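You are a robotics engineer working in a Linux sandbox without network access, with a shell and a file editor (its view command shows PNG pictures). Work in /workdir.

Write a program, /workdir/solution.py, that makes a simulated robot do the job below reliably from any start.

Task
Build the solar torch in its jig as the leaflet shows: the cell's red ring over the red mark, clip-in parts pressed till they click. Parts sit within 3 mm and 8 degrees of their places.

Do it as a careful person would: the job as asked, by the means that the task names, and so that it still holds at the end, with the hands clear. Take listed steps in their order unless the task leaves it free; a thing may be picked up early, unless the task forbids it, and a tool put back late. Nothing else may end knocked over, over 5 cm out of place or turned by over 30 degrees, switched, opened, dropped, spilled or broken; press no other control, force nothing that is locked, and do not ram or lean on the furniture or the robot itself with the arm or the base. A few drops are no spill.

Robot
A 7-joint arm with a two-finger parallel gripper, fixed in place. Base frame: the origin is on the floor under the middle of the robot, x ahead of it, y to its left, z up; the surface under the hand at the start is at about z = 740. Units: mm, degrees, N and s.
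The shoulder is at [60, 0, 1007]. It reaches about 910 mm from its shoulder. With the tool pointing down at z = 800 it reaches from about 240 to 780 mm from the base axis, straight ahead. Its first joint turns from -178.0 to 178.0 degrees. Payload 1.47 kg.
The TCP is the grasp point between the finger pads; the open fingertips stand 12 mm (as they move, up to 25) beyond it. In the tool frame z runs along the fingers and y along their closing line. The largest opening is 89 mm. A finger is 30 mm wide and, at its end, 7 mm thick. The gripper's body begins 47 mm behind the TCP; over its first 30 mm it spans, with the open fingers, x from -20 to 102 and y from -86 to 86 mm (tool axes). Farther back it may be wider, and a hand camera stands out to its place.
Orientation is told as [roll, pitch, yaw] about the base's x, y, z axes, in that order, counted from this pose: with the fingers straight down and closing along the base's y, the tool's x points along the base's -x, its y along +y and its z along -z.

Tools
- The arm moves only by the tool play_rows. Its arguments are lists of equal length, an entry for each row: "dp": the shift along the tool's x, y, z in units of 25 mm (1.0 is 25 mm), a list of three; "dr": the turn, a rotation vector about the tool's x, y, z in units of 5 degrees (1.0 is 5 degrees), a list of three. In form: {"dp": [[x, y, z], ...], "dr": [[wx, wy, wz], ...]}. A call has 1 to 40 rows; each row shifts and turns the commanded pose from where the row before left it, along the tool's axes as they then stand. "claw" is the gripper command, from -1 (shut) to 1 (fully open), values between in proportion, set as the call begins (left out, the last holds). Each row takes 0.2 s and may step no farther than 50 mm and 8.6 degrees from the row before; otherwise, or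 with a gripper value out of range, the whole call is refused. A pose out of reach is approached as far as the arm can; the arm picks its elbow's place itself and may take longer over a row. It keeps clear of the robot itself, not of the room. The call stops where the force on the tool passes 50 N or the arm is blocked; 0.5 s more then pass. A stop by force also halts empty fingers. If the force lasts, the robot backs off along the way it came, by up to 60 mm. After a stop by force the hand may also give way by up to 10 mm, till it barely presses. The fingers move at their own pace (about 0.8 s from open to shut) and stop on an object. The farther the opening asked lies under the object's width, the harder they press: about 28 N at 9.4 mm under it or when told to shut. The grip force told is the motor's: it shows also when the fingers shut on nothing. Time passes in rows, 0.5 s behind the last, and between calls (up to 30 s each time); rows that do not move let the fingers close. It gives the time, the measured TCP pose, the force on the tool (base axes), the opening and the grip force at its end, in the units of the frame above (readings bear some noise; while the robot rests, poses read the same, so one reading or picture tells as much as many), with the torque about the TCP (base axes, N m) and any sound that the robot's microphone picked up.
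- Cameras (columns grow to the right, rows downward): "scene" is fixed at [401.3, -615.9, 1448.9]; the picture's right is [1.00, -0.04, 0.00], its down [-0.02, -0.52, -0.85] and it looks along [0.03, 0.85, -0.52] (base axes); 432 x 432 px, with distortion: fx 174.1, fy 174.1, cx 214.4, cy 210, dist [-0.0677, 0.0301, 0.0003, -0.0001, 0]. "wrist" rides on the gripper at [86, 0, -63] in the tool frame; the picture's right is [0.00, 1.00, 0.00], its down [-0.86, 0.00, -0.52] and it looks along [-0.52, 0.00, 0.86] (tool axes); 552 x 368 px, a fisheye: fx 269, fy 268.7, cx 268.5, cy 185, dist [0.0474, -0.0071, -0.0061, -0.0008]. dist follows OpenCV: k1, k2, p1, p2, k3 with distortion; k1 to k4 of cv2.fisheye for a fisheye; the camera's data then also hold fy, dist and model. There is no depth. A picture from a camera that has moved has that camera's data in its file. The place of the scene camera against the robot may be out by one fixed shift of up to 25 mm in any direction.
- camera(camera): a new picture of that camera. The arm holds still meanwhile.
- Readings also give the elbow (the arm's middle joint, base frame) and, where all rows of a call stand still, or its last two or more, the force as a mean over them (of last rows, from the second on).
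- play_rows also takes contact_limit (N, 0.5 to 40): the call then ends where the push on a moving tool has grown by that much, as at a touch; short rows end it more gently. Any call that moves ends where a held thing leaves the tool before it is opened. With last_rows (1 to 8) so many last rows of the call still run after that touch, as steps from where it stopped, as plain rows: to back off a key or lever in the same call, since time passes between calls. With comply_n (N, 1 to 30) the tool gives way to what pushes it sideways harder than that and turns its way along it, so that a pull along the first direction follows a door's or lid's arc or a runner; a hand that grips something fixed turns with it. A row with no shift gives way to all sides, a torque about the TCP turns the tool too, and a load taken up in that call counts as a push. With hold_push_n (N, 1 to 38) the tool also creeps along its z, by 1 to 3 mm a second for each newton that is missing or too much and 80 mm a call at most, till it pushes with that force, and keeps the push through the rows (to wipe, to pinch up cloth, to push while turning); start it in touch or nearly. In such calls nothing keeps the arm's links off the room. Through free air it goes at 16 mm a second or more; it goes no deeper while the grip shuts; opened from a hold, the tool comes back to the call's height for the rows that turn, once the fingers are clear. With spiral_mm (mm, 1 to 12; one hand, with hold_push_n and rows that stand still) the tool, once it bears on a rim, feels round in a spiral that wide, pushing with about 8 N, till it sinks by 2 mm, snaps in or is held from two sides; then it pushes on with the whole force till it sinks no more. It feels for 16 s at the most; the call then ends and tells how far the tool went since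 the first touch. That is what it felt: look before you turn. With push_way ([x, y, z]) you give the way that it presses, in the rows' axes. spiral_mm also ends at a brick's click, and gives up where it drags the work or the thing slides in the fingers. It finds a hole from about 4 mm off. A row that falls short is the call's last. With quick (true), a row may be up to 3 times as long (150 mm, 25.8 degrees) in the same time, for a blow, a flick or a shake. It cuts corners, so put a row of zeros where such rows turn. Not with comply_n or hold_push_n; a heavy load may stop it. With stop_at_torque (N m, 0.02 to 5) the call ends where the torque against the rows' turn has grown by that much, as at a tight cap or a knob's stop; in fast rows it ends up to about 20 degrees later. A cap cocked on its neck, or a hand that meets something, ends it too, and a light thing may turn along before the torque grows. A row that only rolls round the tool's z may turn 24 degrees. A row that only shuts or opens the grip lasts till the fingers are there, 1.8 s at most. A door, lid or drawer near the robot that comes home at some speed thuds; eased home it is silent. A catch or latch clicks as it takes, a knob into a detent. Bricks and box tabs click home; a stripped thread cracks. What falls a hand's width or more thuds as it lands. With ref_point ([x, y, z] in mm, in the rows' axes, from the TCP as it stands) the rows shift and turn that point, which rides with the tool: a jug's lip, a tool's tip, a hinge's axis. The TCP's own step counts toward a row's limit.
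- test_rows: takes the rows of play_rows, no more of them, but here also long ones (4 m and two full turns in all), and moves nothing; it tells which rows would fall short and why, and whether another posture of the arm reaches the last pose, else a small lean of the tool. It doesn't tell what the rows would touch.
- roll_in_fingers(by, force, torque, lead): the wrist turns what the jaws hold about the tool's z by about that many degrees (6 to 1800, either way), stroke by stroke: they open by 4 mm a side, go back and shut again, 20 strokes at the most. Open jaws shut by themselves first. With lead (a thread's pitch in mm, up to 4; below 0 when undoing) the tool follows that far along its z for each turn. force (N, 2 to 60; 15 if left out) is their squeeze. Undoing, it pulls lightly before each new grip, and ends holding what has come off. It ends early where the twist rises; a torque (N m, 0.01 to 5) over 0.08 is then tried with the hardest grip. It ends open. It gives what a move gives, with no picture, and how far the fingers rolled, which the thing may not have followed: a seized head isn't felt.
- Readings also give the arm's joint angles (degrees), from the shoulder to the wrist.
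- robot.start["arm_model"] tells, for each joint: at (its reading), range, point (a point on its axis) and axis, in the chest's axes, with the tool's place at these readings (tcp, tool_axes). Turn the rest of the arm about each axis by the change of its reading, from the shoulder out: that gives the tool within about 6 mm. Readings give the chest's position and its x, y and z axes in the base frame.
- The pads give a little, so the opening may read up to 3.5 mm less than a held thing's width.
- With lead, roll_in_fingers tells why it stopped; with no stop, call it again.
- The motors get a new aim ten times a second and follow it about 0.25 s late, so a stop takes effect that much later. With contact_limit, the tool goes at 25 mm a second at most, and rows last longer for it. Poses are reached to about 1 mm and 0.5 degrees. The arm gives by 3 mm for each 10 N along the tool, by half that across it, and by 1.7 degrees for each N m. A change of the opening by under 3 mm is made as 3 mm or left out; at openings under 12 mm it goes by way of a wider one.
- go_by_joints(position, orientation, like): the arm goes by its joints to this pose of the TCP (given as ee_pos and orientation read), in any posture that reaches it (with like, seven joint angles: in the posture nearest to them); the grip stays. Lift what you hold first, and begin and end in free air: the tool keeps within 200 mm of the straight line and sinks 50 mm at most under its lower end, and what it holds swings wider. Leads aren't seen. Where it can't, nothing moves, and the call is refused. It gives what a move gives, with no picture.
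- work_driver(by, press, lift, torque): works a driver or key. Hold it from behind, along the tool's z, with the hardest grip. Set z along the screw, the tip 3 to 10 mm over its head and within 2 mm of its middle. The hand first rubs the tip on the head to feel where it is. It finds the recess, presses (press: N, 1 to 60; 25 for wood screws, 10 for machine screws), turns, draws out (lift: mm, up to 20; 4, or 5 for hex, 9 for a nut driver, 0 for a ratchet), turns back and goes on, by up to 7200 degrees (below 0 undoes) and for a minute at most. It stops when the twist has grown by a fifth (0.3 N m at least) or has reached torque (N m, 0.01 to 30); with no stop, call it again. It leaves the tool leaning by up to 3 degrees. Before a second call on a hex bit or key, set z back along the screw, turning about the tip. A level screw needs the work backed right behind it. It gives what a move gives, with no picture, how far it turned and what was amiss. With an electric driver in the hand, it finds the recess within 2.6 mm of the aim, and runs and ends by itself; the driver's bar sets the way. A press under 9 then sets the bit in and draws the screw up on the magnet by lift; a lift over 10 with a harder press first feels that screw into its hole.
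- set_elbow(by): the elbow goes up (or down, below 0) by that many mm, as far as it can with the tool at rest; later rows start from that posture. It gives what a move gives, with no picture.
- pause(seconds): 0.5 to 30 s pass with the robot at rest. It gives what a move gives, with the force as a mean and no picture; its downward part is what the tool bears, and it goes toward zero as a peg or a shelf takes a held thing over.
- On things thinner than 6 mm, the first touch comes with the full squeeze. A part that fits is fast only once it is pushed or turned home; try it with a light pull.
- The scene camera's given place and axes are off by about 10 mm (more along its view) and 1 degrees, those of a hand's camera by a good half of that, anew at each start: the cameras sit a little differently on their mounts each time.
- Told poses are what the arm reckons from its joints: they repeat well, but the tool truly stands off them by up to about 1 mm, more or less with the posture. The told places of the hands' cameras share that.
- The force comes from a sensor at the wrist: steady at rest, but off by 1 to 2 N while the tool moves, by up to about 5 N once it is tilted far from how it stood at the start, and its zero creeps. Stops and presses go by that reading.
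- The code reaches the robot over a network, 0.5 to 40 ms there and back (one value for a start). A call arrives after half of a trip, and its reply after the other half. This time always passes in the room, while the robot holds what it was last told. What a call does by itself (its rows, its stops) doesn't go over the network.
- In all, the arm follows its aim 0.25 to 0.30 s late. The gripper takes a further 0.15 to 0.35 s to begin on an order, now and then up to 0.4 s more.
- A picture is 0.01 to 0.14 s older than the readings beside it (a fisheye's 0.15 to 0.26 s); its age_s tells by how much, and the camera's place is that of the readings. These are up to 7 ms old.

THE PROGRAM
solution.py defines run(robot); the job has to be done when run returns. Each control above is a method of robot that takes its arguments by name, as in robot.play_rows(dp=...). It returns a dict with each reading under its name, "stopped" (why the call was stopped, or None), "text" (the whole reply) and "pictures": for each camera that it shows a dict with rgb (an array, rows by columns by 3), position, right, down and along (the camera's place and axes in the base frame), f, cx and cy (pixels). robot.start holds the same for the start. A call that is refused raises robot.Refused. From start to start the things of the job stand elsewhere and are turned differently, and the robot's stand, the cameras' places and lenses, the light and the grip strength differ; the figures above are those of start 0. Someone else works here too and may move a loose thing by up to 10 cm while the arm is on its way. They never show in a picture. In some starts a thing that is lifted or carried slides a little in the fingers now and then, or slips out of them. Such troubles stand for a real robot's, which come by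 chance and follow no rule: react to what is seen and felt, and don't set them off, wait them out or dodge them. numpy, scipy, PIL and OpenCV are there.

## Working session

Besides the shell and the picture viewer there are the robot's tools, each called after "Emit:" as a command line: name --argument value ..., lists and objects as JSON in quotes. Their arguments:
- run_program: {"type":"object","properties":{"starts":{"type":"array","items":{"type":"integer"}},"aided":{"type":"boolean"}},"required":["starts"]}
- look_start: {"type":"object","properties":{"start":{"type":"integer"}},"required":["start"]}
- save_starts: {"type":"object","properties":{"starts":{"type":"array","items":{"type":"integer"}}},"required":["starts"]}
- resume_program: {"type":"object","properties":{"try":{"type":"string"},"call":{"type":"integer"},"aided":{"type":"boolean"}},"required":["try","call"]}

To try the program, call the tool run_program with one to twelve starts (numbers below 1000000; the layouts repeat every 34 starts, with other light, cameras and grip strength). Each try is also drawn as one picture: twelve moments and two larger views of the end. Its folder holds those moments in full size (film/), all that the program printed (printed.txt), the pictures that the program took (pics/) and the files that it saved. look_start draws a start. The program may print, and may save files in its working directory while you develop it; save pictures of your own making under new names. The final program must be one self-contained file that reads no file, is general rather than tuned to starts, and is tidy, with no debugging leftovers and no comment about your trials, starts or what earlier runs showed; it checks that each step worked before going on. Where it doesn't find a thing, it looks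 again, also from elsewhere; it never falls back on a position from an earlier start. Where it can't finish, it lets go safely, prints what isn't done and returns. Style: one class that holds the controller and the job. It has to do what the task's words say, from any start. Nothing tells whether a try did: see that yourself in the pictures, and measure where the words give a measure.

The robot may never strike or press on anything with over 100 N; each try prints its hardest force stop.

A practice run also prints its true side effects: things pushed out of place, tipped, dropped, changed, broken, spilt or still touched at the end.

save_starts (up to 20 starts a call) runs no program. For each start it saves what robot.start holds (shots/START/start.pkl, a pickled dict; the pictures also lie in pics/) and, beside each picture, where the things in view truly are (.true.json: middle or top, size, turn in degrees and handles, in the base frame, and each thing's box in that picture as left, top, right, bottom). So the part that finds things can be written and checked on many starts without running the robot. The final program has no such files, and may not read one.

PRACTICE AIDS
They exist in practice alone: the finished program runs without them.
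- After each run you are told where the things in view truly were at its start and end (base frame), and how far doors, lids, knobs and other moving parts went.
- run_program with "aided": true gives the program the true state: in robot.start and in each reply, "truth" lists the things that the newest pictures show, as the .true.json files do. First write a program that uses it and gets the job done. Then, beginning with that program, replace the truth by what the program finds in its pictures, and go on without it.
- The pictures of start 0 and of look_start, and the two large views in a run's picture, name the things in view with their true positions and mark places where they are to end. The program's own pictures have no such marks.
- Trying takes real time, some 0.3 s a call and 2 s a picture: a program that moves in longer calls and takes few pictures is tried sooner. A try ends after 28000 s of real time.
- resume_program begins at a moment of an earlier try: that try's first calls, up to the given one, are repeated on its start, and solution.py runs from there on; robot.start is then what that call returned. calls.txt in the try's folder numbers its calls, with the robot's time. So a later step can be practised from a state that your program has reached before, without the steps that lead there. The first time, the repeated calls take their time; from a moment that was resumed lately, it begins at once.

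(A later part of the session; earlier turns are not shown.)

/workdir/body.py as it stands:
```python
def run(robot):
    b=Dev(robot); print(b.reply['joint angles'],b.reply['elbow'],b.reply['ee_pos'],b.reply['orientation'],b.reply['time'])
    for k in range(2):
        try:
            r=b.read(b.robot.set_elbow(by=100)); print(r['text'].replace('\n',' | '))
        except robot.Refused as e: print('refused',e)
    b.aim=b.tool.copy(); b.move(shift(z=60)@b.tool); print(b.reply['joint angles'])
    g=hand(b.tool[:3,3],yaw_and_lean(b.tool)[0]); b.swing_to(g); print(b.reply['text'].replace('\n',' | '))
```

Emit:
run_program --starts '[25,31,28,18,33,21]' --aided true

```text
start 25: the program ran to its end; ended at 795 s after 397 calls; force stops 0; side effects: none; picture: runs/035_start25/film.png
truly, at the start (base frame, mm): green torch shell middle [620.0, 406.0, 751.0], turned -5.0 degrees; switch board middle [741.0, 183.0, 769.0], turned -91.0 degrees; reflector cup middle [589.0, 209.0, 761.0], turned 22.0 degrees; torch lens middle [731.0, 74.0, 766.0], turned -91.0 degrees; torch cell middle [697.0, 254.0, 758.0], turned 89.0 degrees; yellow torch shell middle [692.0, -25.0, 753.0], turned -21.0 degrees; narrow solar panel middle [744.0, 253.0, 764.0], turned -91.0 degrees; mirror disc middle [572.0, 486.0, 748.0], turned -90.0 degrees; lantern globe middle [572.0, 568.0, 777.0], turned -90.0 degrees; light bar middle [667.0, 505.0, 769.0], turned -90.0 degrees
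truly, at the end (base frame, mm): green torch shell middle [606.0, 177.0, 768.0], turned -90.0 degrees; yellow torch shell middle [606.0, 177.0, 793.0], turned -90.0 degrees; narrow solar panel middle [606.0, 214.0, 799.0], turned -90.0 degrees; push button middle [606.0, 163.0, 802.0], turned -40.0 degrees; torch parts holder middle [720.0, 178.0, 759.0], turned -91.0 degrees; torch leaflet middle [933.0, 157.0, 873.0], turned -90.0 degrees; relay middle [657.0, -129.0, 761.0], turned -90.0 degrees; mirror disc middle [572.0, 486.0, 748.0], turned -90.0 degrees; light bar middle [667.0, 505.0, 769.0], turned -90.0 degrees; thumb bolt middle [773.0, 502.0, 814.0], turned -90.0 degrees; component holder middle [657.0, -179.0, 746.0], turned -90.0 degrees; light bar middle [667.0, 547.0, 769.0], turned -90.0 degrees; lantern globe middle [572.0, 568.0, 777.0], turned -90.0 degrees; thumb bolt middle [773.0, 554.0, 814.0], turned -90.0 degrees; light bar holder middle [667.0, 568.0, 749.0], turned -90.0 degrees; light bar middle [667.0, 589.0, 769.0], turned -90.0 degrees
Trying again: stopped in row 4: the held thing left the tool; the commanded pose is now the measured one.
The torch is built.

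start 31: the program ran to its end; ended at 693 s after 338 calls; force stops 0; side effects: none; picture: runs/035_start31/film.png
truly, at the start (base frame, mm): green torch shell middle [557.0, 210.0, 751.0], turned 8.0 degrees; switch board middle [785.0, -14.0, 769.0], turned -83.0 degrees; reflector cup middle [683.0, 25.0, 753.0], turned -65.0 degrees; torch lens middle [790.0, -123.0, 766.0], turned -83.0 degrees; torch cell middle [732.0, 50.0, 758.0], turned 97.0 degrees; yellow torch shell middle [525.0, -171.0, 753.0], turned 10.0 degrees; narrow solar panel middle [778.0, 56.0, 764.0], turned -83.0 degrees
truly, at the end (base frame, mm): green torch shell middle [607.0, 27.0, 768.0], turned -89.0 degrees; yellow torch shell middle [607.0, 27.0, 793.0], turned -90.0 degrees; narrow solar panel middle [607.0, 64.0, 799.0], turned -90.0 degrees; push button middle [607.0, 13.0, 802.0], turned 81.0 degrees; torch parts holder middle [765.0, -21.0, 759.0], turned -83.0 degrees; torch leaflet middle [941.0, 28.0, 873.0], turned -90.0 degrees; relay middle [657.0, -279.0, 761.0], turned -90.0 degrees; mirror disc middle [572.0, 336.0, 748.0], turned -90.0 degrees; light bar middle [667.0, 355.0, 769.0], turned -90.0 degrees; thumb bolt middle [773.0, 352.0, 814.0], turned -90.0 degrees; light bar middle [667.0, 397.0, 769.0], turned -90.0 degrees; component holder middle [657.0, -329.0, 746.0], turned -90.0 degrees; lantern globe middle [572.0, 418.0, 777.0], turned -90.0 degrees; thumb bolt middle [773.0, 404.0, 814.0], turned -90.0 degrees; light bar holder middle [667.0, 418.0, 749.0], turned -90.0 degrees; relay middle [657.0, -379.0, 761.0], turned 90.0 degrees
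The torch is built.

start 28: the program ran to its end; ended at 657 s after 331 calls; force stops 0; side effects: none; picture: runs/035_start28/film.png
truly, at the start (base frame, mm): green torch shell middle [208.0, -466.0, 751.0], turned -107.0 degrees; switch board middle [34.0, -683.0, 769.0], turned 177.0 degrees; reflector cup middle [273.0, -608.0, 753.0], turned -93.0 degrees; torch lens middle [-74.0, -668.0, 766.0], turned 177.0 degrees; torch cell middle [107.0, -642.0, 758.0], turned -3.0 degrees; yellow torch shell middle [-130.0, -437.0, 753.0], turned -132.0 degrees; narrow solar panel middle [104.0, -689.0, 764.0], turned 177.0 degrees; push button middle [-117.0, -603.0, 745.0], turned -63.0 degrees; mirror disc middle [336.0, -472.0, 748.0], turned -180.0 degrees; thumb bolt middle [351.0, -673.0, 814.0], turned -180.0 degrees; light bar middle [354.0, -567.0, 769.0], turned -180.0 degrees; lantern globe middle [418.0, -472.0, 777.0], turned 180.0 degrees; torch parts holder middle [30.0, -662.0, 759.0], turned 177.0 degrees
truly, at the end (base frame, mm): green torch shell middle [28.0, -507.0, 768.0], turned -179.0 degrees; yellow torch shell middle [28.0, -507.0, 793.0], turned -179.0 degrees; narrow solar panel middle [65.0, -507.0, 799.0], turned -178.0 degrees; push button middle [13.0, -508.0, 802.0], turned -144.0 degrees; torch parts holder middle [30.0, -662.0, 759.0], turned 177.0 degrees; torch leaflet middle [27.0, -841.0, 873.0], turned -180.0 degrees; mirror disc middle [336.0, -472.0, 748.0], turned -180.0 degrees; capacitor middle [-280.0, -612.0, 765.0], turned -180.0 degrees; light bar middle [354.0, -567.0, 769.0], turned -180.0 degrees; thumb bolt middle [351.0, -673.0, 814.0], turned -180.0 degrees; light bar middle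 [396.0, -567.0, 769.0], turned -180.0 degrees; component holder middle [-330.0, -557.0, 746.0], turned -180.0 degrees; lantern globe middle [418.0, -472.0, 777.0], turned 180.0 degrees; thumb bolt middle [403.0, -673.0, 814.0], turned -180.0 degrees; light bar holder middle [417.0, -567.0, 749.0], turned -180.0 degrees; light bar middle [438.0, -567.0, 769.0], turned -180.0 degrees
Trying again: the push button is no longer where it was.
The torch is built.

start 18: the program ran to its end; ended at 495 s after 169 calls; force stops 0; side effects: none; picture: runs/035_start18/film.png
truly, at the start (base frame, mm): green torch shell middle [534.0, 248.0, 751.0], turned -3.0 degrees; switch board middle [697.0, 74.0, 769.0], turned -87.0 degrees; reflector cup middle [567.0, 105.0, 761.0], turned -110.0 degrees; torch lens middle [693.0, -35.0, 766.0], turned -87.0 degrees; torch cell middle [649.0, 142.0, 758.0], turned 93.0 degrees; yellow torch shell middle [521.0, -119.0, 753.0], turned -17.0 degrees; narrow solar panel middle [696.0, 144.0, 764.0], turned -87.0 degrees; mirror disc middle [522.0, 386.0, 748.0], turned -90.0 degrees; lantern globe middle [522.0, 468.0, 777.0], turned -90.0 degrees; light bar middle [617.0, 405.0, 769.0], turned -90.0 degrees; light bar middle [617.0, 447.0, 769.0], turned -90.0 degrees; thumb bolt middle [723.0, 402.0, 814.0], turned -90.0 degrees; lamp core middle [522.0, 543.0, 759.0], turned -82.0 degrees
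truly, at the end (base frame, mm): green torch shell middle [483.0, 76.0, 755.0], turned -94.0 degrees; switch board middle [697.0, 74.0, 769.0], turned -87.0 degrees; reflector cup middle [430.0, 30.0, 753.0], turned -136.0 degrees; torch lens middle [693.0, -35.0, 766.0], turned -87.0 degrees; torch cell middle [649.0, 142.0, 758.0], turned 93.0 degrees; yellow torch shell middle [521.0, -119.0, 753.0], turned -17.0 degrees; narrow solar panel middle [696.0, 144.0, 764.0], turned -87.0 degrees; push button middle [679.0, 301.0, 745.0], turned -151.0 degrees; torch parts holder middle [677.0, 68.0, 759.0], turned -87.0 degrees; mirror disc middle [522.0, 386.0, 748.0], turned -90.0 degrees; blue terminal block middle [552.0, -229.0, 755.0], turned -90.0 degrees; relay middle [607.0, -229.0, 761.0], turned -90.0 degrees; light bar middle [617.0, 405.0, 769.0], turned -90.0 degrees; torch leaflet middle [868.0, 98.0, 873.0], turned -86.0 degrees; capacitor middle [662.0, -229.0, 765.0], turned -90.0 degrees; thumb bolt middle [723.0, 402.0, 814.0], turned -90.0 degrees
Trying again: the green shell has left the fingers.
Stopped: the green shell was not found. Not fitted: green shell, cell, switch board, reflector, lens, yellow shell, solar panel, push button.

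start 33: the program ran to its end; ended at 733 s after 365 calls; force stops 0; side effects: none; picture: runs/035_start33/film.png
truly, at the start (base frame, mm): green torch shell middle [520.0, 256.0, 751.0], turned -19.0 degrees; switch board middle [717.0, 83.0, 769.0], turned -90.0 degrees; reflector cup middle [758.0, -71.0, 753.0], turned -109.0 degrees; torch lens middle [709.0, -26.0, 766.0], turned -90.0 degrees; torch cell middle [673.0, 153.0, 758.0], turned 90.0 degrees; yellow torch shell middle [432.0, -125.0, 753.0], turned -117.0 degrees; narrow solar panel middle [719.0, 153.0, 764.0], turned -90.0 degrees; push button middle [547.0, 91.0, 753.0], turned -96.0 degrees; yellow fuse middle [552.0, -279.0, 755.0], turned -90.0 degrees; green terminal block middle [552.0, -329.0, 755.0], turned 90.0 degrees; blue terminal block middle [552.0, -229.0, 755.0], turned -90.0 degrees; relay middle [607.0, -329.0, 761.0], turned 90.0 degrees; grey terminal block middle [607.0, -279.0, 755.0], turned -90.0 degrees; relay middle [607.0, -229.0, 761.0], turned -90.0 degrees; component holder middle [607.0, -279.0, 746.0], turned -90.0 degrees; capacitor middle [662.0, -279.0, 765.0], turned 90.0 degrees
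truly, at the end (base frame, mm): green torch shell middle [558.0, 77.0, 768.0], turned -90.0 degrees; yellow torch shell middle [558.0, 77.0, 793.0], turned -90.0 degrees; narrow solar panel middle [558.0, 114.0, 799.0], turned -89.0 degrees; push button middle [558.0, 63.0, 802.0], turned 161.0 degrees; torch parts holder middle [697.0, 78.0, 759.0], turned -90.0 degrees; torch leaflet middle [889.0, 108.0, 873.0], turned -90.0 degrees; mirror disc middle [522.0, 386.0, 748.0], turned -90.0 degrees; light bar middle [617.0, 405.0, 769.0], turned -90.0 degrees; thumb bolt middle [723.0, 402.0, 814.0], turned -90.0 degrees; component holder middle [607.0, -279.0, 746.0], turned -90.0 degrees; light bar middle [617.0, 447.0, 769.0], turned -90.0 degrees; lantern globe middle [522.0, 468.0, 777.0], turned -90.0 degrees; thumb bolt middle [723.0, 454.0, 814.0], turned -90.0 degrees; light bar holder middle [617.0, 468.0, 749.0], turned -90.0 degrees; light bar middle [617.0, 489.0, 769.0], turned -90.0 degrees
The torch is built.

start 21: the program ran to its end; ended at 752 s after 365 calls; force stops 0; side effects: none; picture: runs/035_start21/film.png
truly, at the start (base frame, mm): green torch shell middle [393.0, -569.0, 751.0], turned -107.0 degrees; switch board middle [173.0, -643.0, 769.0], turned 175.0 degrees; reflector cup middle [51.0, -558.0, 753.0], turned 170.0 degrees; torch cell middle [247.0, -605.0, 758.0], turned -5.0 degrees; yellow torch shell middle [-37.0, -614.0, 753.0], turned -97.0 degrees; narrow solar panel middle [243.0, -651.0, 764.0], turned 175.0 degrees; lantern globe middle [568.0, -472.0, 777.0], turned 180.0 degrees; mirror disc middle [486.0, -472.0, 748.0], turned -180.0 degrees; lamp core middle [643.0, -472.0,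 759.0], turned -172.0 degrees; light bar middle [504.0, -567.0, 769.0], turned -180.0 degrees
truly, at the end (base frame, mm): green torch shell middle [178.0, -508.0, 768.0], turned 180.0 degrees; yellow torch shell middle [178.0, -508.0, 793.0], turned 180.0 degrees; narrow solar panel middle [215.0, -508.0, 799.0], turned 180.0 degrees; push button middle [164.0, -508.0, 802.0], turned -38.0 degrees; torch parts holder middle [170.0, -622.0, 759.0], turned 175.0 degrees; torch leaflet middle [147.0, -825.0, 873.0], turned -177.0 degrees; blue terminal block middle [-129.0, -502.0, 755.0], turned 180.0 degrees; relay middle [-130.0, -557.0, 761.0], turned 180.0 degrees; mirror disc middle [486.0, -472.0, 748.0], turned -180.0 degrees; capacitor middle [-130.0, -612.0, 765.0], turned -180.0 degrees; light bar middle [504.0, -567.0, 769.0], turned -180.0 degrees; thumb bolt middle [501.0, -673.0, 814.0], turned -180.0 degrees; grey terminal block middle [-179.0, -557.0, 755.0], turned 180.0 degrees; light bar middle [546.0, -567.0, 769.0], turned -180.0 degrees; component holder middle [-180.0, -557.0, 746.0], turned -180.0 degrees; capacitor middle [-180.0, -612.0, 765.0], turned 0.0 degrees
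The torch is built.
```

```bash
cd /workdir && ls && wc -l src/*.py && cat build.sh
```

```text
_S.py
__pycache__
ba.py
body.py
build.sh
col.py
dev.py
devhook.py
devlib.py
drops.py
dropview.py
explib.py
full.py
geo.py
lk.py
meas.py
mont.py
notes.py
oor.py
pics
post.py
refine.py
refl_true.pkl
runs
shots
show.py
sl.py
solution.py
src
src_bak_033
st.py
start0
survey_body.txt
t1.py
t10.py
t11.py
t2.py
t3.py
t4.py
t5.py
t6.py
t7.py
t8.py
t9.py
tr.py
v
  250 src/a_head.py
  272 src/b_shapes.py
  145 src/c_parts.py
  259 src/d_ctrl.py
  320 src/e_survey.py
  230 src/f_handle.py
  127 src/g_job.py
    4 src/z_run.py
 1607 total
#!/bin/bash
# dev build: production source (without its run) + hooks + body.py
cd /workdir; cat $(ls src/*.py | grep -v z_run) devhook.py devlib.py ${1:-body.py} > solution.py; python3 -m py_compile solution.py
```

```bash
cd /workdir && cat src/a_head.py src/b_shapes.py
```

```text
"""Builds the solar torch in its jig, guided by the wrist camera and the force sensor.

Frames: the torch's x runs from its tail to its head, z points up and the origin lies in the middle
of the plane in which the two shells meet. Poses are 4x4 matrices; units are mm, degrees and N.
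"""
from functools import partial
from itertools import product
from types import SimpleNamespace

import cv2
import numpy as np
from scipy.ndimage import gaussian_filter1d
from scipy.spatial import ConvexHull
from scipy.spatial.transform import Rotation

DOWN = np.diag([-1.0, 1.0, -1.0])
UP = np.array([0.0, 0.0, 1.0])
CAMERA = np.array([[0.0, -0.8558, -0.5173, 86.1],      # the wrist camera in the tool's frame
                   [1.0, 0.0, 0.0, 0.0],
                   [0.0, -0.5173, 0.8558, -62.7],
                   [0.0, 0.0, 0.0, 1.0]])
SHOULDER = np.array([60.0, 0.0, 1007.0])
REACH = 642.0                 # from the shoulder to the wrist, with the elbow still a little bent
OPEN = 89.0
CLEAR_HEIGHT = 120.0
LEAN = 45.0
ENOUGH_ROOM = 2.5
SAG, DRIFT = 0.4, 0.16        # how far the arm gives, upward and outward, for each newton of pressing


# ---------------------------------------------------------------------------------- geometry

def turn(vector):
    """Rotation matrix of a rotation vector in degrees."""
    return cv2.Rodrigues(np.radians(np.asarray(vector, float)))[0]


def turn_vector(matrix):
    return np.degrees(Rotation.from_matrix(matrix).as_rotvec())


def pose(position=(0, 0, 0), yaw=0.0, pitch=0.0, rotation=None):
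    out = np.eye(4)
    out[:3, :3] = turn([0, 0, yaw]) @ turn([0, pitch, 0]) if rotation is None else rotation
    out[:3, 3] = position
    return out


def shift(x=0.0, y=0.0, z=0.0):
    return pose((x, y, z))


def rolled(angle):
    return pose(rotation=turn([angle, 0, 0]))


def apply(frame, points):
    return np.asarray(points, float) @ frame[:3, :3].T + frame[:3, 3]


def inverse(frame):
    return pose(-frame[:3, :3].T @ frame[:3, 3], rotation=frame[:3, :3].T)


def heading(frame):
    return float(np.degrees(np.arctan2(frame[1, 0], frame[0, 0])))


def wrap(angle):
    return (angle + 180.0) % 360.0 - 180.0


def unit(vectors):
    vectors = np.asarray(vectors, float)
    return vectors / (np.linalg.norm(vectors, axis=-1, keepdims=True) + 1e-12)


def along_axis(position, axis):
    """A frame with x along an axis and y level."""
    return pose(position, np.degrees(np.arctan2(axis[1], axis[0])), -elevation(axis))


def elevation(axis):
    return float(np.degrees(np.arctan2(axis[2], np.hypot(axis[0], axis[1]))))


def hand(position, yaw, pitch=0.0):
    """Pose of the tool. With yaw 0 its camera stands on the -x side and looks towards +x."""
    return pose(position, yaw, pitch) @ pose(rotation=DOWN)


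def tip_depth(gap):
    """How far the fingertips stand beyond the TCP at this opening."""
    return np.sqrt(55.0 ** 2 - (gap / 2 - 9.0) ** 2) - 29.85


def azimuth(position):
    return float(np.degrees(np.arctan2(position[1] - SHOULDER[1], position[0] - SHOULDER[0])))


def outward(position):
    return unit((position - SHOULDER) * [1, 1, 0])


def overreach(tool):
    """How much too short the arm is for a pose of the tool."""
    position, along, out = tool[:3, 3], tool[:3, 2], outward(tool[:3, 3])
    wrist = position - 247 * along - 76 * unit(out - (out @ along) * along)
    return max(0.0, np.linalg.norm(wrist - SHOULDER) - REACH)


def within_reach(tool):
    """The same pose or, where the arm is too short for it, one that leans outward about the fingertips."""
    tips = pose(apply(tool, (0, 0, 22)))
    for _ in range(4):
        lean = np.cross(outward(tips[:3, 3]), UP) * min(10.0, overreach(tool) / 4.7)
        tool = tips @ pose(rotation=turn(lean)) @ inverse(tips) @ tool
    return tool


def yaw_and_lean(tool):
    """Splits the tool's turn into a yaw and a lean from the upright."""
    axis = np.cross(UP, -tool[:3, 2])
    lean = unit(axis) * np.degrees(np.arctan2(np.linalg.norm(axis), -tool[2, 2]))
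    return heading(turn(-lean) @ tool[:3, :3] @ DOWN), lean


def lean_of(tool):
    return float(np.degrees(np.arccos(np.clip(-tool[2, 2], -1, 1))))


def wrist_angle(tool):
    """The angle that the last joint takes at this pose of the tool."""
    return wrap(azimuth(tool[:3, 3]) + 180.0 - yaw_and_lean(tool)[0])


def easier(tool):
    """The same pose, or the one turned half round where that keeps the last joint off its end."""
    return tool if abs(wrist_angle(tool)) < 150 else tool @ pose(yaw=180)


# ----------------------------------------------------------------------------------- cameras

def project(view, points):
    """Pixels of points that are given in the camera's own axes."""
    radius = np.hypot(points[..., 0], points[..., 1]) + 1e-9
    k = view.dist
    if view.fisheye:
        angle = np.arctan2(radius, points[..., 2])
        a2 = angle * angle
        bent = angle * (1 + a2 * (k[0] + a2 * (k[1] + a2 * (k[2] + a2 * k[3]))))
    else:
        slope = np.minimum(radius / np.maximum(points[..., 2], 1e-6), 3.0)
        bent = slope * (1 + k[0] * slope ** 2 + k[1] * slope ** 4)
    return points[..., :2] * (bent / radius)[..., None] * view.focal + view.centre


def pixels(view, points):
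    """Pixels of points that are given in the base frame."""
    return project(view, (np.asarray(points, float) - view.pose[:3, 3]) @ view.pose[:3, :3])


def rays(view, where):
    """Directions, in the base frame, of pixels of the wrist camera."""
    plane = (np.asarray(where, float) - view.centre) / view.focal
    bent = np.linalg.norm(plane, axis=-1, keepdims=True) + 1e-9
    angle, k = bent, view.dist
    for _ in range(6):
        a2 = angle * angle
        angle = bent / (1 + a2 * (k[0] + a2 * (k[1] + a2 * (k[2] + a2 * k[3]))))
    return np.concatenate([plane * np.sin(angle) / bent, np.cos(angle)], -1) @ view.pose[:3, :3].T


def sample(image, where, outside=0.0):
    where = np.asarray(where, np.float32)
    grid = where if where.ndim == 3 else where[None]
    out = cv2.remap(image, grid[..., 0], grid[..., 1], cv2.INTER_LINEAR,
                    borderMode=cv2.BORDER_CONSTANT, borderValue=outside)
    return out if where.ndim == 3 else out[0]


def cue(view, name):
    """A picture in which one kind of surface stands out."""
    if name not in view.cues:
        red, green, blue = cv2.split(view.rgb)
        view.cues[name] = {
            "any": lambda: view.rgb,
            "light": lambda: red,
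            "dark": lambda: -np.maximum(red, green),
            "red": lambda: red - np.maximum(green, blue),
            "orange": lambda: red - blue,
            "yellow": lambda: (red + green) / 2 - blue,
            "green": lambda: green - (red + blue) / 2,
            "leaf": lambda: green - blue,
            "blue": lambda: blue - (red + green) / 2,
            "rim": lambda: 1.5 * green - blue,
        }[name]()
    return view.cues[name]


def plan_view(view, image, frame, x_range, y_range, step):
    """The image as seen from above in the x-y plane of a frame, and where that is in sight."""
    xs, ys = np.meshgrid(np.arange(*x_range, step), np.arange(*y_range, step))
    where = pixels(view, apply(frame, np.dstack([xs, ys, np.zeros_like(xs)])))
    return sample(image, where), sample(view.clear, where)


def best_views(views, point, count=4):
    """The numbers of the nearest views that have a point in plain sight."""
    in_sight = [k for k, view in enumerate(views)
                if sample(view.clear, pixels(view, point + 12 * np.vstack([np.eye(3), -np.eye(3)]))).mean() > 0.8]
    return sorted(in_sight, key=lambda k: np.linalg.norm(views[k].pose[:3, 3] - point))[:count]


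def cover(view, name):
    """Per pixel, from 0 to 1: how much it looks like this material."""
    red, green, blue = cv2.split(cv2.GaussianBlur(view.rgb, (0, 0), 0.7) + 4)
    ramp = lambda value, low, high: ((value - low) / (high - low)).clip(0, 1)
    return {
        "bench": lambda: ramp(red / green, 0.8, 0.65) * ramp(np.abs(blue / green - 1), 0.4, 0.3),
        "grey": lambda: ramp(red / green, 0.65, 0.85) * ramp(blue / green, 0.5, 0.65) * ramp(red, 25, 50),
        "yellow": lambda: ramp(blue / green, 0.65, 0.45) * ramp(red / green, 0.75, 0.9) * ramp(red / green, 1.5, 1.3),
        "green": lambda: ramp(blue / green, 0.8, 0.62) * ramp(red / green, 0.8, 0.65),
        "board": lambda: ramp(blue / green, 0.88, 0.78) * ramp(blue / green, 0.5, 0.6) * ramp(red / green, 0.7, 0.55),
        "orange": lambda: ramp(red / green, 1.3, 1.7) * ramp(red / blue, 1.6, 2.2),
        "other": lambda: 1 - cover(view, "bench"),
        "blue": lambda: ramp(blue / green, 1.15, 1.35) * ramp(blue / red, 1.2, 1.4),
    }[name]()


def best_matches(plan, outline, angles, count, step):
    """Where a filled outline with a free margin matches a map best: score, column, row and angle of each place."""
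    size = np.linalg.norm(outline, axis=1).max()
    half = int((size + 9) / step) + 2
    scores = []
    for angle in angles:
        filled = np.zeros((2 * half + 1,) * 2, np.uint8)
        corners = np.asarray(outline) @ turn([0, 0, angle])[:2, :2].T / step + half
        cv2.fillPoly(filled, [np.round(corners * 16).astype(np.int32)], 1, shift=4)
        away = cv2.distanceTransform(1 - filled, cv2.DIST_L2, 3) * step
        border = (away > 3) & (away <= 9)
        scores.append(cv2.filter2D(plan, -1, filled / filled.sum() - border / border.sum(),
                                   borderType=cv2.BORDER_CONSTANT))
    best, which = np.max(scores, 0), np.argmax(scores, 0)
    found = []
    for _ in range(count):
        _, score, _, (column, row) = cv2.minMaxLoc(best)
        found.append((score, column, row, angles[which[row, column]]))
        cv2.circle(best, (column, row), int((size + 10) / step), -1, -1)
    return found


# ------------------------------------------------------------------------------------ shapes

def solid(corners, look="any", creases=True):
    """A convex body with its faces and edges; look names the cue that shows its outline."""
    corners = np.asarray(corners, float)
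    hull = ConvexHull(corners)
    normals = hull.equations[:, :3]
    edges = [(np.delete(face, k), i, j) for i, face in enumerate(hull.simplices)
             for k, j in enumerate(hull.neighbors[i]) if j > i and normals[i] @ normals[j] < 0.99995]
    ends, left, right = (np.array(column) for column in zip(*edges))
    start, span = corners[ends[:, 0]], corners[ends[:, 1]] - corners[ends[:, 0]]
    counts = np.ceil(np.linalg.norm(span, axis=1) / 2.5).astype(int)
    owner = np.repeat(np.arange(len(counts)), counts)
    share = np.concatenate([(np.arange(n) + 0.5) / n for n in counts])
    _, distinct = np.unique(hull.equations.round(4), axis=0, return_index=True)
    return SimpleNamespace(planes=hull.equations[distinct], corners=corners[hull.vertices], look=look,
                           creases=creases, points=start[owner] + span[owner] * share[:, None],
                           tangents=unit(span)[owner], left=normals[left][owner], right=normals[right][owner])


def box(xs, ys, zs, look="any", creases=True):
    return solid([(x, y, z) for x in xs for y in ys for z in zs], look, creases)


def turned(profile, look="any", arc=(0, 360), sides=32, creases=False):
    """A body of revolution about x, from pairs of x and radius."""
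    angles = np.radians(np.linspace(*arc, sides + 1))
    return solid([(x, r * np.cos(a), r * np.sin(a)) for x, r in profile for a in angles], look, creases)


def line(corners, look, kind="step", closed=False, spacing=2.0):
    """Points along a level line. A step falls off to the right of its way; a ridge is a bright strip."""
    corners = np.asarray(corners, float)
    points, tangents = [], []
    for a, b in zip(corners, np.roll(corners, -1, 0) if closed else corners[1:]):
        count = max(1, int(round(np.linalg.norm(b - a) / spacing)))
        points.extend(a + (b - a) * (np.arange(count)[:, None] + 0.5) / count)
        tangents.extend([unit(b - a)] * count)
    return SimpleNamespace(points=np.array(points), tangents=np.array(tangents),
                           outward=np.cross(tangents, UP), look=look, kind=kind)


def patch(xs, ys, z, look, kind="step", spacing=2.0):
    return line([(xs[0], ys[0], z), (xs[1], ys[0], z), (xs[1], ys[1], z), (xs[0], ys[1], z)],
                look, kind, True, spacing)


def ring(x, y, z, radius, look, kind="step", count=20):
    angles = np.linspace(0, 2 * np.pi, count, endpoint=False)
    reach = radius / np.cos(np.pi / count)
    return line([(x + reach * np.cos(a), y + reach * np.sin(a), z) for a in angles], look, kind, True, 99.0)


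def hoop(x, radius, look, kind="step", count=40):
    """A circle about the x axis."""
    flat = ring(0, 0, 0, radius, look, kind, count)
    return SimpleNamespace(points=np.roll(flat.points, 1, 1) + [x, 0, 0], tangents=np.roll(flat.tangents, 1, 1),
                           outward=np.roll(flat.outward, 1, 1), look=look, kind=kind)


def shape(solids=(), lines=(), bulk=None):
    """A figure: bodies that show and hide edges, lines drawn on them, and the room that it takes."""
    solids = list(solids)
    return SimpleNamespace(solids=solids, lines=list(lines), bulk=list(solids if bulk is None else bulk))


def fingers(gap, grown=0.0, look=None):
    """The fingers and their links in the tool's frame."""
    tip, inner, g = tip_depth(gap), gap / 2, grown
    return shape(part for s in (1, -1) for part in (
        box((-15 - g, 15 + g), (s * (inner - g), s * (inner + 6.5 + g)), (tip - 38, tip + g), look, False),
        box((-13 - g, 13 + g), (s * (inner + 5), s * (inner + 14 + g)), (tip - 40, tip - 16 + g), None),
        solid([(x, s * y, z) for x in (-20 - g, 20 + g) for y, z in (
            (inner + 2 - g, tip - 38 + g), (inner + 22 + g, tip - 38 + g), (inner + 42 + g, tip - 54),
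            (inner + 42 + g, -80), (0, -80), (inner * 0.6, tip - 62))], None)))


def gripper(gap):
    """The bodies of the whole hand: fingers, palm, camera and wrist."""
    return fingers(gap).solids + [box((-22, 22), (-48, 48), (-80, -47)), box((20, 104), (-35, 35), (-95, -47)),
                                  box((-52, 52), (-52, 52), (-260, -80))]


def gather(things, points=()):
    """Bodies in their frames and loose points, merged for quick tests of distance."""
    bodies = [(body, frame) for solids, frame in things for body in solids]
    planes = [body.planes @ inverse(frame) for body, frame in bodies]
    return SimpleNamespace(planes=np.vstack(planes), firsts=np.cumsum([0] + [len(p) for p in planes[:-1]]),
                           points=np.vstack([apply(frame, body.points[::2]) for body, frame in bodies]
                                            + [np.reshape(points, (-1, 3))]))


def distance(fixed, moving, frame):
    """About how far two gathered sets of bodies stand apart, the second of them in a frame."""
    def nearest(bodies, points):
        heights = points @ bodies.planes[:, :3].T + bodies.planes[:, 3]
        return np.maximum.reduceat(heights, bodies.firsts, 1).min()
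    return min(nearest(fixed, apply(frame, moving.points)), nearest(moving, apply(inverse(frame), fixed.points)))


def lowest(bodies, frame):
    return min(apply(frame, body.corners)[:, 2].min() for body in bodies)


def depth_in(body, points):
    """How deep points lie in a body (below zero outside)."""
    return -(points @ body.planes[:, :3].T + body.planes[:, 3]).max(-1)


def hidden_by(body, points, eye):
    """Whether a body stands between the eye and points."""
    height = points @ body.planes[:, :3].T + body.planes[:, 3] + 0.1
    climb = body.planes[:, :3] @ eye + body.planes[:, 3] + 0.1 - height
    share = -height / np.where(np.abs(climb) < 1e-9, 1e-9, climb)
    return (np.where(climb < 0, share, 0).max(1).clip(0) < np.where(climb >= 0, share, 1).min(1).clip(max=1))


def visible_edges(figure, frame, view, others):
    """The lines and the bodies' edges of a figure that show in a view."""
    eye = apply(inverse(frame), view.pose[:3, 3])
    found = [(part, None) for part in figure.lines]
    for body in figure.solids:
        if body.look is None:
            continue
        sight = unit(eye - body.points)
        left, right = (sight * body.left).sum(1), (sight * body.right).sum(1)
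        sharp = (body.left * body.right).sum(1) < 0.8
        crease = body.creases & sharp & (left > 0.08) & (right > 0.08)
        for keep, look in ((left * right < 0, body.look), (crease, "any")):
            found.append((SimpleNamespace(points=body.points[keep], tangents=body.tangents[keep], look=look,
                                          outward=unit(body.left + body.right)[keep], kind="step"), body))
    groups = {}
    for part, owner in found:
        keep = np.ones(len(part.points), bool)
        for body in figure.solids:
            if body is not owner:
                keep &= ~hidden_by(body, part.points, eye)
                if owner is not None:
                    keep &= depth_in(body, part.points) < -0.1
        groups.setdefault((part.look, part.kind), []).append(
            np.hstack([part.points, part.tangents, part.outward])[keep])
    for (look, kind), rows in groups.items():
        rows = np.vstack(rows)
        for other, place in others:
            local = apply(inverse(place) @ frame, rows[:, :3])
            other_eye = apply(inverse(place), view.pose[:3, 3])
            rows = rows[~np.any([hidden_by(body, local, other_eye) for body in other.bulk], 0)]
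        if len(rows):
            yield rows, look, kind


def trace_edges(figure, frame, view, reach, others=()):
    """Looks for a figure's edges within reach (pixels) of where they should show.

    Returns a row for each point: its place on the figure, the pixel found, the normal and a weight.
    """
    result = [np.zeros((0, 8))]
    offsets = np.arange(-reach - 3, reach + 3.01, 0.5)
    for rows, look, kind in visible_edges(figure, frame, view, others):
        points = rows[:, :3]
        at = pixels(view, apply(frame, points))
        run = pixels(view, apply(frame, points + 0.2 * rows[:, 3:6])) - at
        along = unit(run)
        normal = along[:, ::-1] * [1, -1]
        out = pixels(view, apply(frame, points + 0.2 * rows[:, 6:])) - at
        normal *= np.where((normal * out).sum(1) < 0, -1, 1)[:, None]
        keep = (sample(view.lit, at) > 0.99) & (np.linalg.norm(run, axis=1) > 0.04)
        if not keep.any():
            continue
        points, at, along, normal = points[keep], at[keep], along[keep], normal[keep]
        comb = at[:, None] + offsets[None, :, None] * normal[:, None]
        profile = sum(sample(cue(view, look), comb + k * along[:, None]) for k in (-1, 0, 1)) / 3
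        if kind == "ridge":
            response = -12 * gaussian_filter1d(profile, 3.0, 1, order=2, mode="nearest", truncate=5)
        else:
            response = -2 * gaussian_filter1d(profile, 1.5, 1, order=1, mode="nearest")
            if look == "any":
                response = np.sqrt((response ** 2).mean(2))
        middle, before, after = response[:, 6:-6], response[:, 5:-7], response[:, 7:-5]
        peaks = np.where((middle >= before) & (middle > after), middle.clip(0), 0)
        best = (np.sqrt(peaks) * np.exp(-0.5 * (offsets[6:-6] / reach) ** 2)).argmax(1)
        index = np.arange(len(best)), best
        bend = np.minimum(before[index] - 2 * middle[index] + after[index], -1e-6)
        found = offsets[6:-6][best] + (0.25 * (before[index] - after[index]) / bend).clip(-0.5, 0.5)
        weight = ((peaks[index] - 2.0) / 6.0).clip(0, 1)
        result.append(np.column_stack([points, at + found[:, None] * normal, normal, weight]))
    return np.vstack(result)


def unknown(view, things):
    """Per pixel: whether it shows neither a known thing nor the edge of a known plate."""
    known = np.zeros(view.clear.shape, np.uint8)
    for figure, frame in things:
        for body in figure.bulk:
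            if np.ptp(body.corners[:, 1]) > 70 > np.ptp(body.corners[:, 2]):
                for at in pixels(view, apply(frame, body.points)).clip(-999, 999).astype(int):
                    cv2.circle(known, at.tolist(), 1, 1, -1)
            else:
                corners = pixels(view, apply(frame, body.corners)).clip(-999, 999).astype(np.int32)
                cv2.fillConvexPoly(known, cv2.convexHull(corners), 1)
    return view.clear * (1 - cv2.dilate(known, np.ones((7, 7))))


def unexplained(view, things):
    """The edges in a picture that no known thing accounts for, as cosine and sine of their doubled angle."""
    level = np.log(cv2.GaussianBlur(view.rgb[..., 0] + view.rgb[..., 1], (0, 0), 0.8) + 60)
    gx, gy = (cv2.Sobel(level, -1, *order) / 8 for order in ((1, 0), (0, 1)))
    weight = unknown(view, things) / (gx * gx + gy * gy + 0.035 ** 2)
    return np.dstack([gx * gx - gy * gy, 2 * gx * gy]) * weight[..., None]


def placed(points, centres, turns):
    """The same points in each of many frames."""
    return centres[:, None] + points @ turns.transpose(0, 2, 1)


def evolve(rate, images, centres, turns, levers, count):
    """Breeds the best of many middles and turns, on ever sharper images, and returns them as frames."""
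    random = np.random.default_rng(0)
    for blur, spread, keep, cell in ((3.5, 2.5, 1000, 3), (2.5, 2.0, 600, 3), (2.0, 1.3, 400, 3), (1.5, 0.8, 200, 4),
                                     (1.0, 0.5, 100, 4), (1.0, 0, count, 6)):
        order = np.argsort(-rate([cv2.GaussianBlur(image, (0, 0), blur) for image in images], centres, turns))
        niche = np.round(np.hstack([centres, levers[1] * turns[:, :, 0]]) / cell)[order]
        best = np.repeat(order[np.sort(np.unique(niche, axis=0, return_index=True)[1])[:keep]], 12)
        jitter = (np.arange(len(best)) % 12 > 0)[:, None] * random.normal(0, spread, (2, len(best), 3))
        centres, turns = centres[best] + jitter[0], turns[best] @ Rotation.from_rotvec(jitter[1] / levers).as_matrix()
    return [pose(centre, rotation=rotation) for centre, rotation in zip(centres[::12], turns[::12])]


def scatter(corners, spot, height, pitch, roll):
    """Many random middles and turns of a body that rests up to a height over a spot."""
    random, count = np.random.default_rng(1), 20000
    angles = np.column_stack([random.uniform(-180, 180, count), random.normal(0, (pitch, roll), (count, 2))])
    turns = Rotation.from_euler("ZYX", angles, degrees=True).as_matrix()
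    centres = spot + random.uniform(-22, 22, (count, 3)) * [1, 1, 0]
    centres[:, 2] += height * random.uniform(size=count) ** 1.5 - (turns[:, 2] @ corners.T).min(1)
    return centres - turns @ corners.mean(0) * [1, 1, 0], turns


def search_circles(views, fields, circles, start):
    """The likeliest frames of a round part: its circles (x, radius, weight) have to follow edges in the pictures."""
    def rate(blurred, centres, turns):
        total = 0
        for (x, radius, weight), (view, field) in product(circles, zip(views, blurred)):
            at = pixels(view, placed(hoop(x, radius, None, count=24).points, centres, turns)).astype(np.float32)
            u, v = np.moveaxis(np.roll(at, -1, 1) - np.roll(at, 1, 1), 2, 0)
            cosine, sine = np.moveaxis(sample(field, at), 2, 0)
            total += weight * (((v * v - u * u) * cosine - 2 * u * v * sine) / (u * u + v * v + 1.0)).mean(1)
        return total

    return [along_axis(frame[:3, 3], frame[:3, 0]) for frame in evolve(rate, fields, *start, (np.inf, 23, 23), 8)]


def inner_points(bodies):
    """Some points that lie just inside the edges of bodies."""
    points = np.vstack([body.points for body in bodies])
    middle, size = (points.max(0) + points.min(0)) / 2, np.ptp(points, axis=0) / 2
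    return middle + (points[::len(points) // 50 + 1] - middle) * (1 - 1.5 / size).clip(0)


def filled(views, covers, points):
    """The share of points (along the last but one axis) that show a colour."""
    return np.mean([sample(image, pixels(view, points)).mean(-1) for view, image in zip(views, covers)], 0)


def search_filled(views, covers, points, start):
    """The likeliest frames of a part whose inner points have to show its colour in every picture."""
    length, width, _ = np.ptp(points, axis=0) / 2
    return evolve(lambda blurred, centres, turns: filled(views, blurred, placed(points, centres, turns)), covers, *start,
                  (width, length, length), 6)
```

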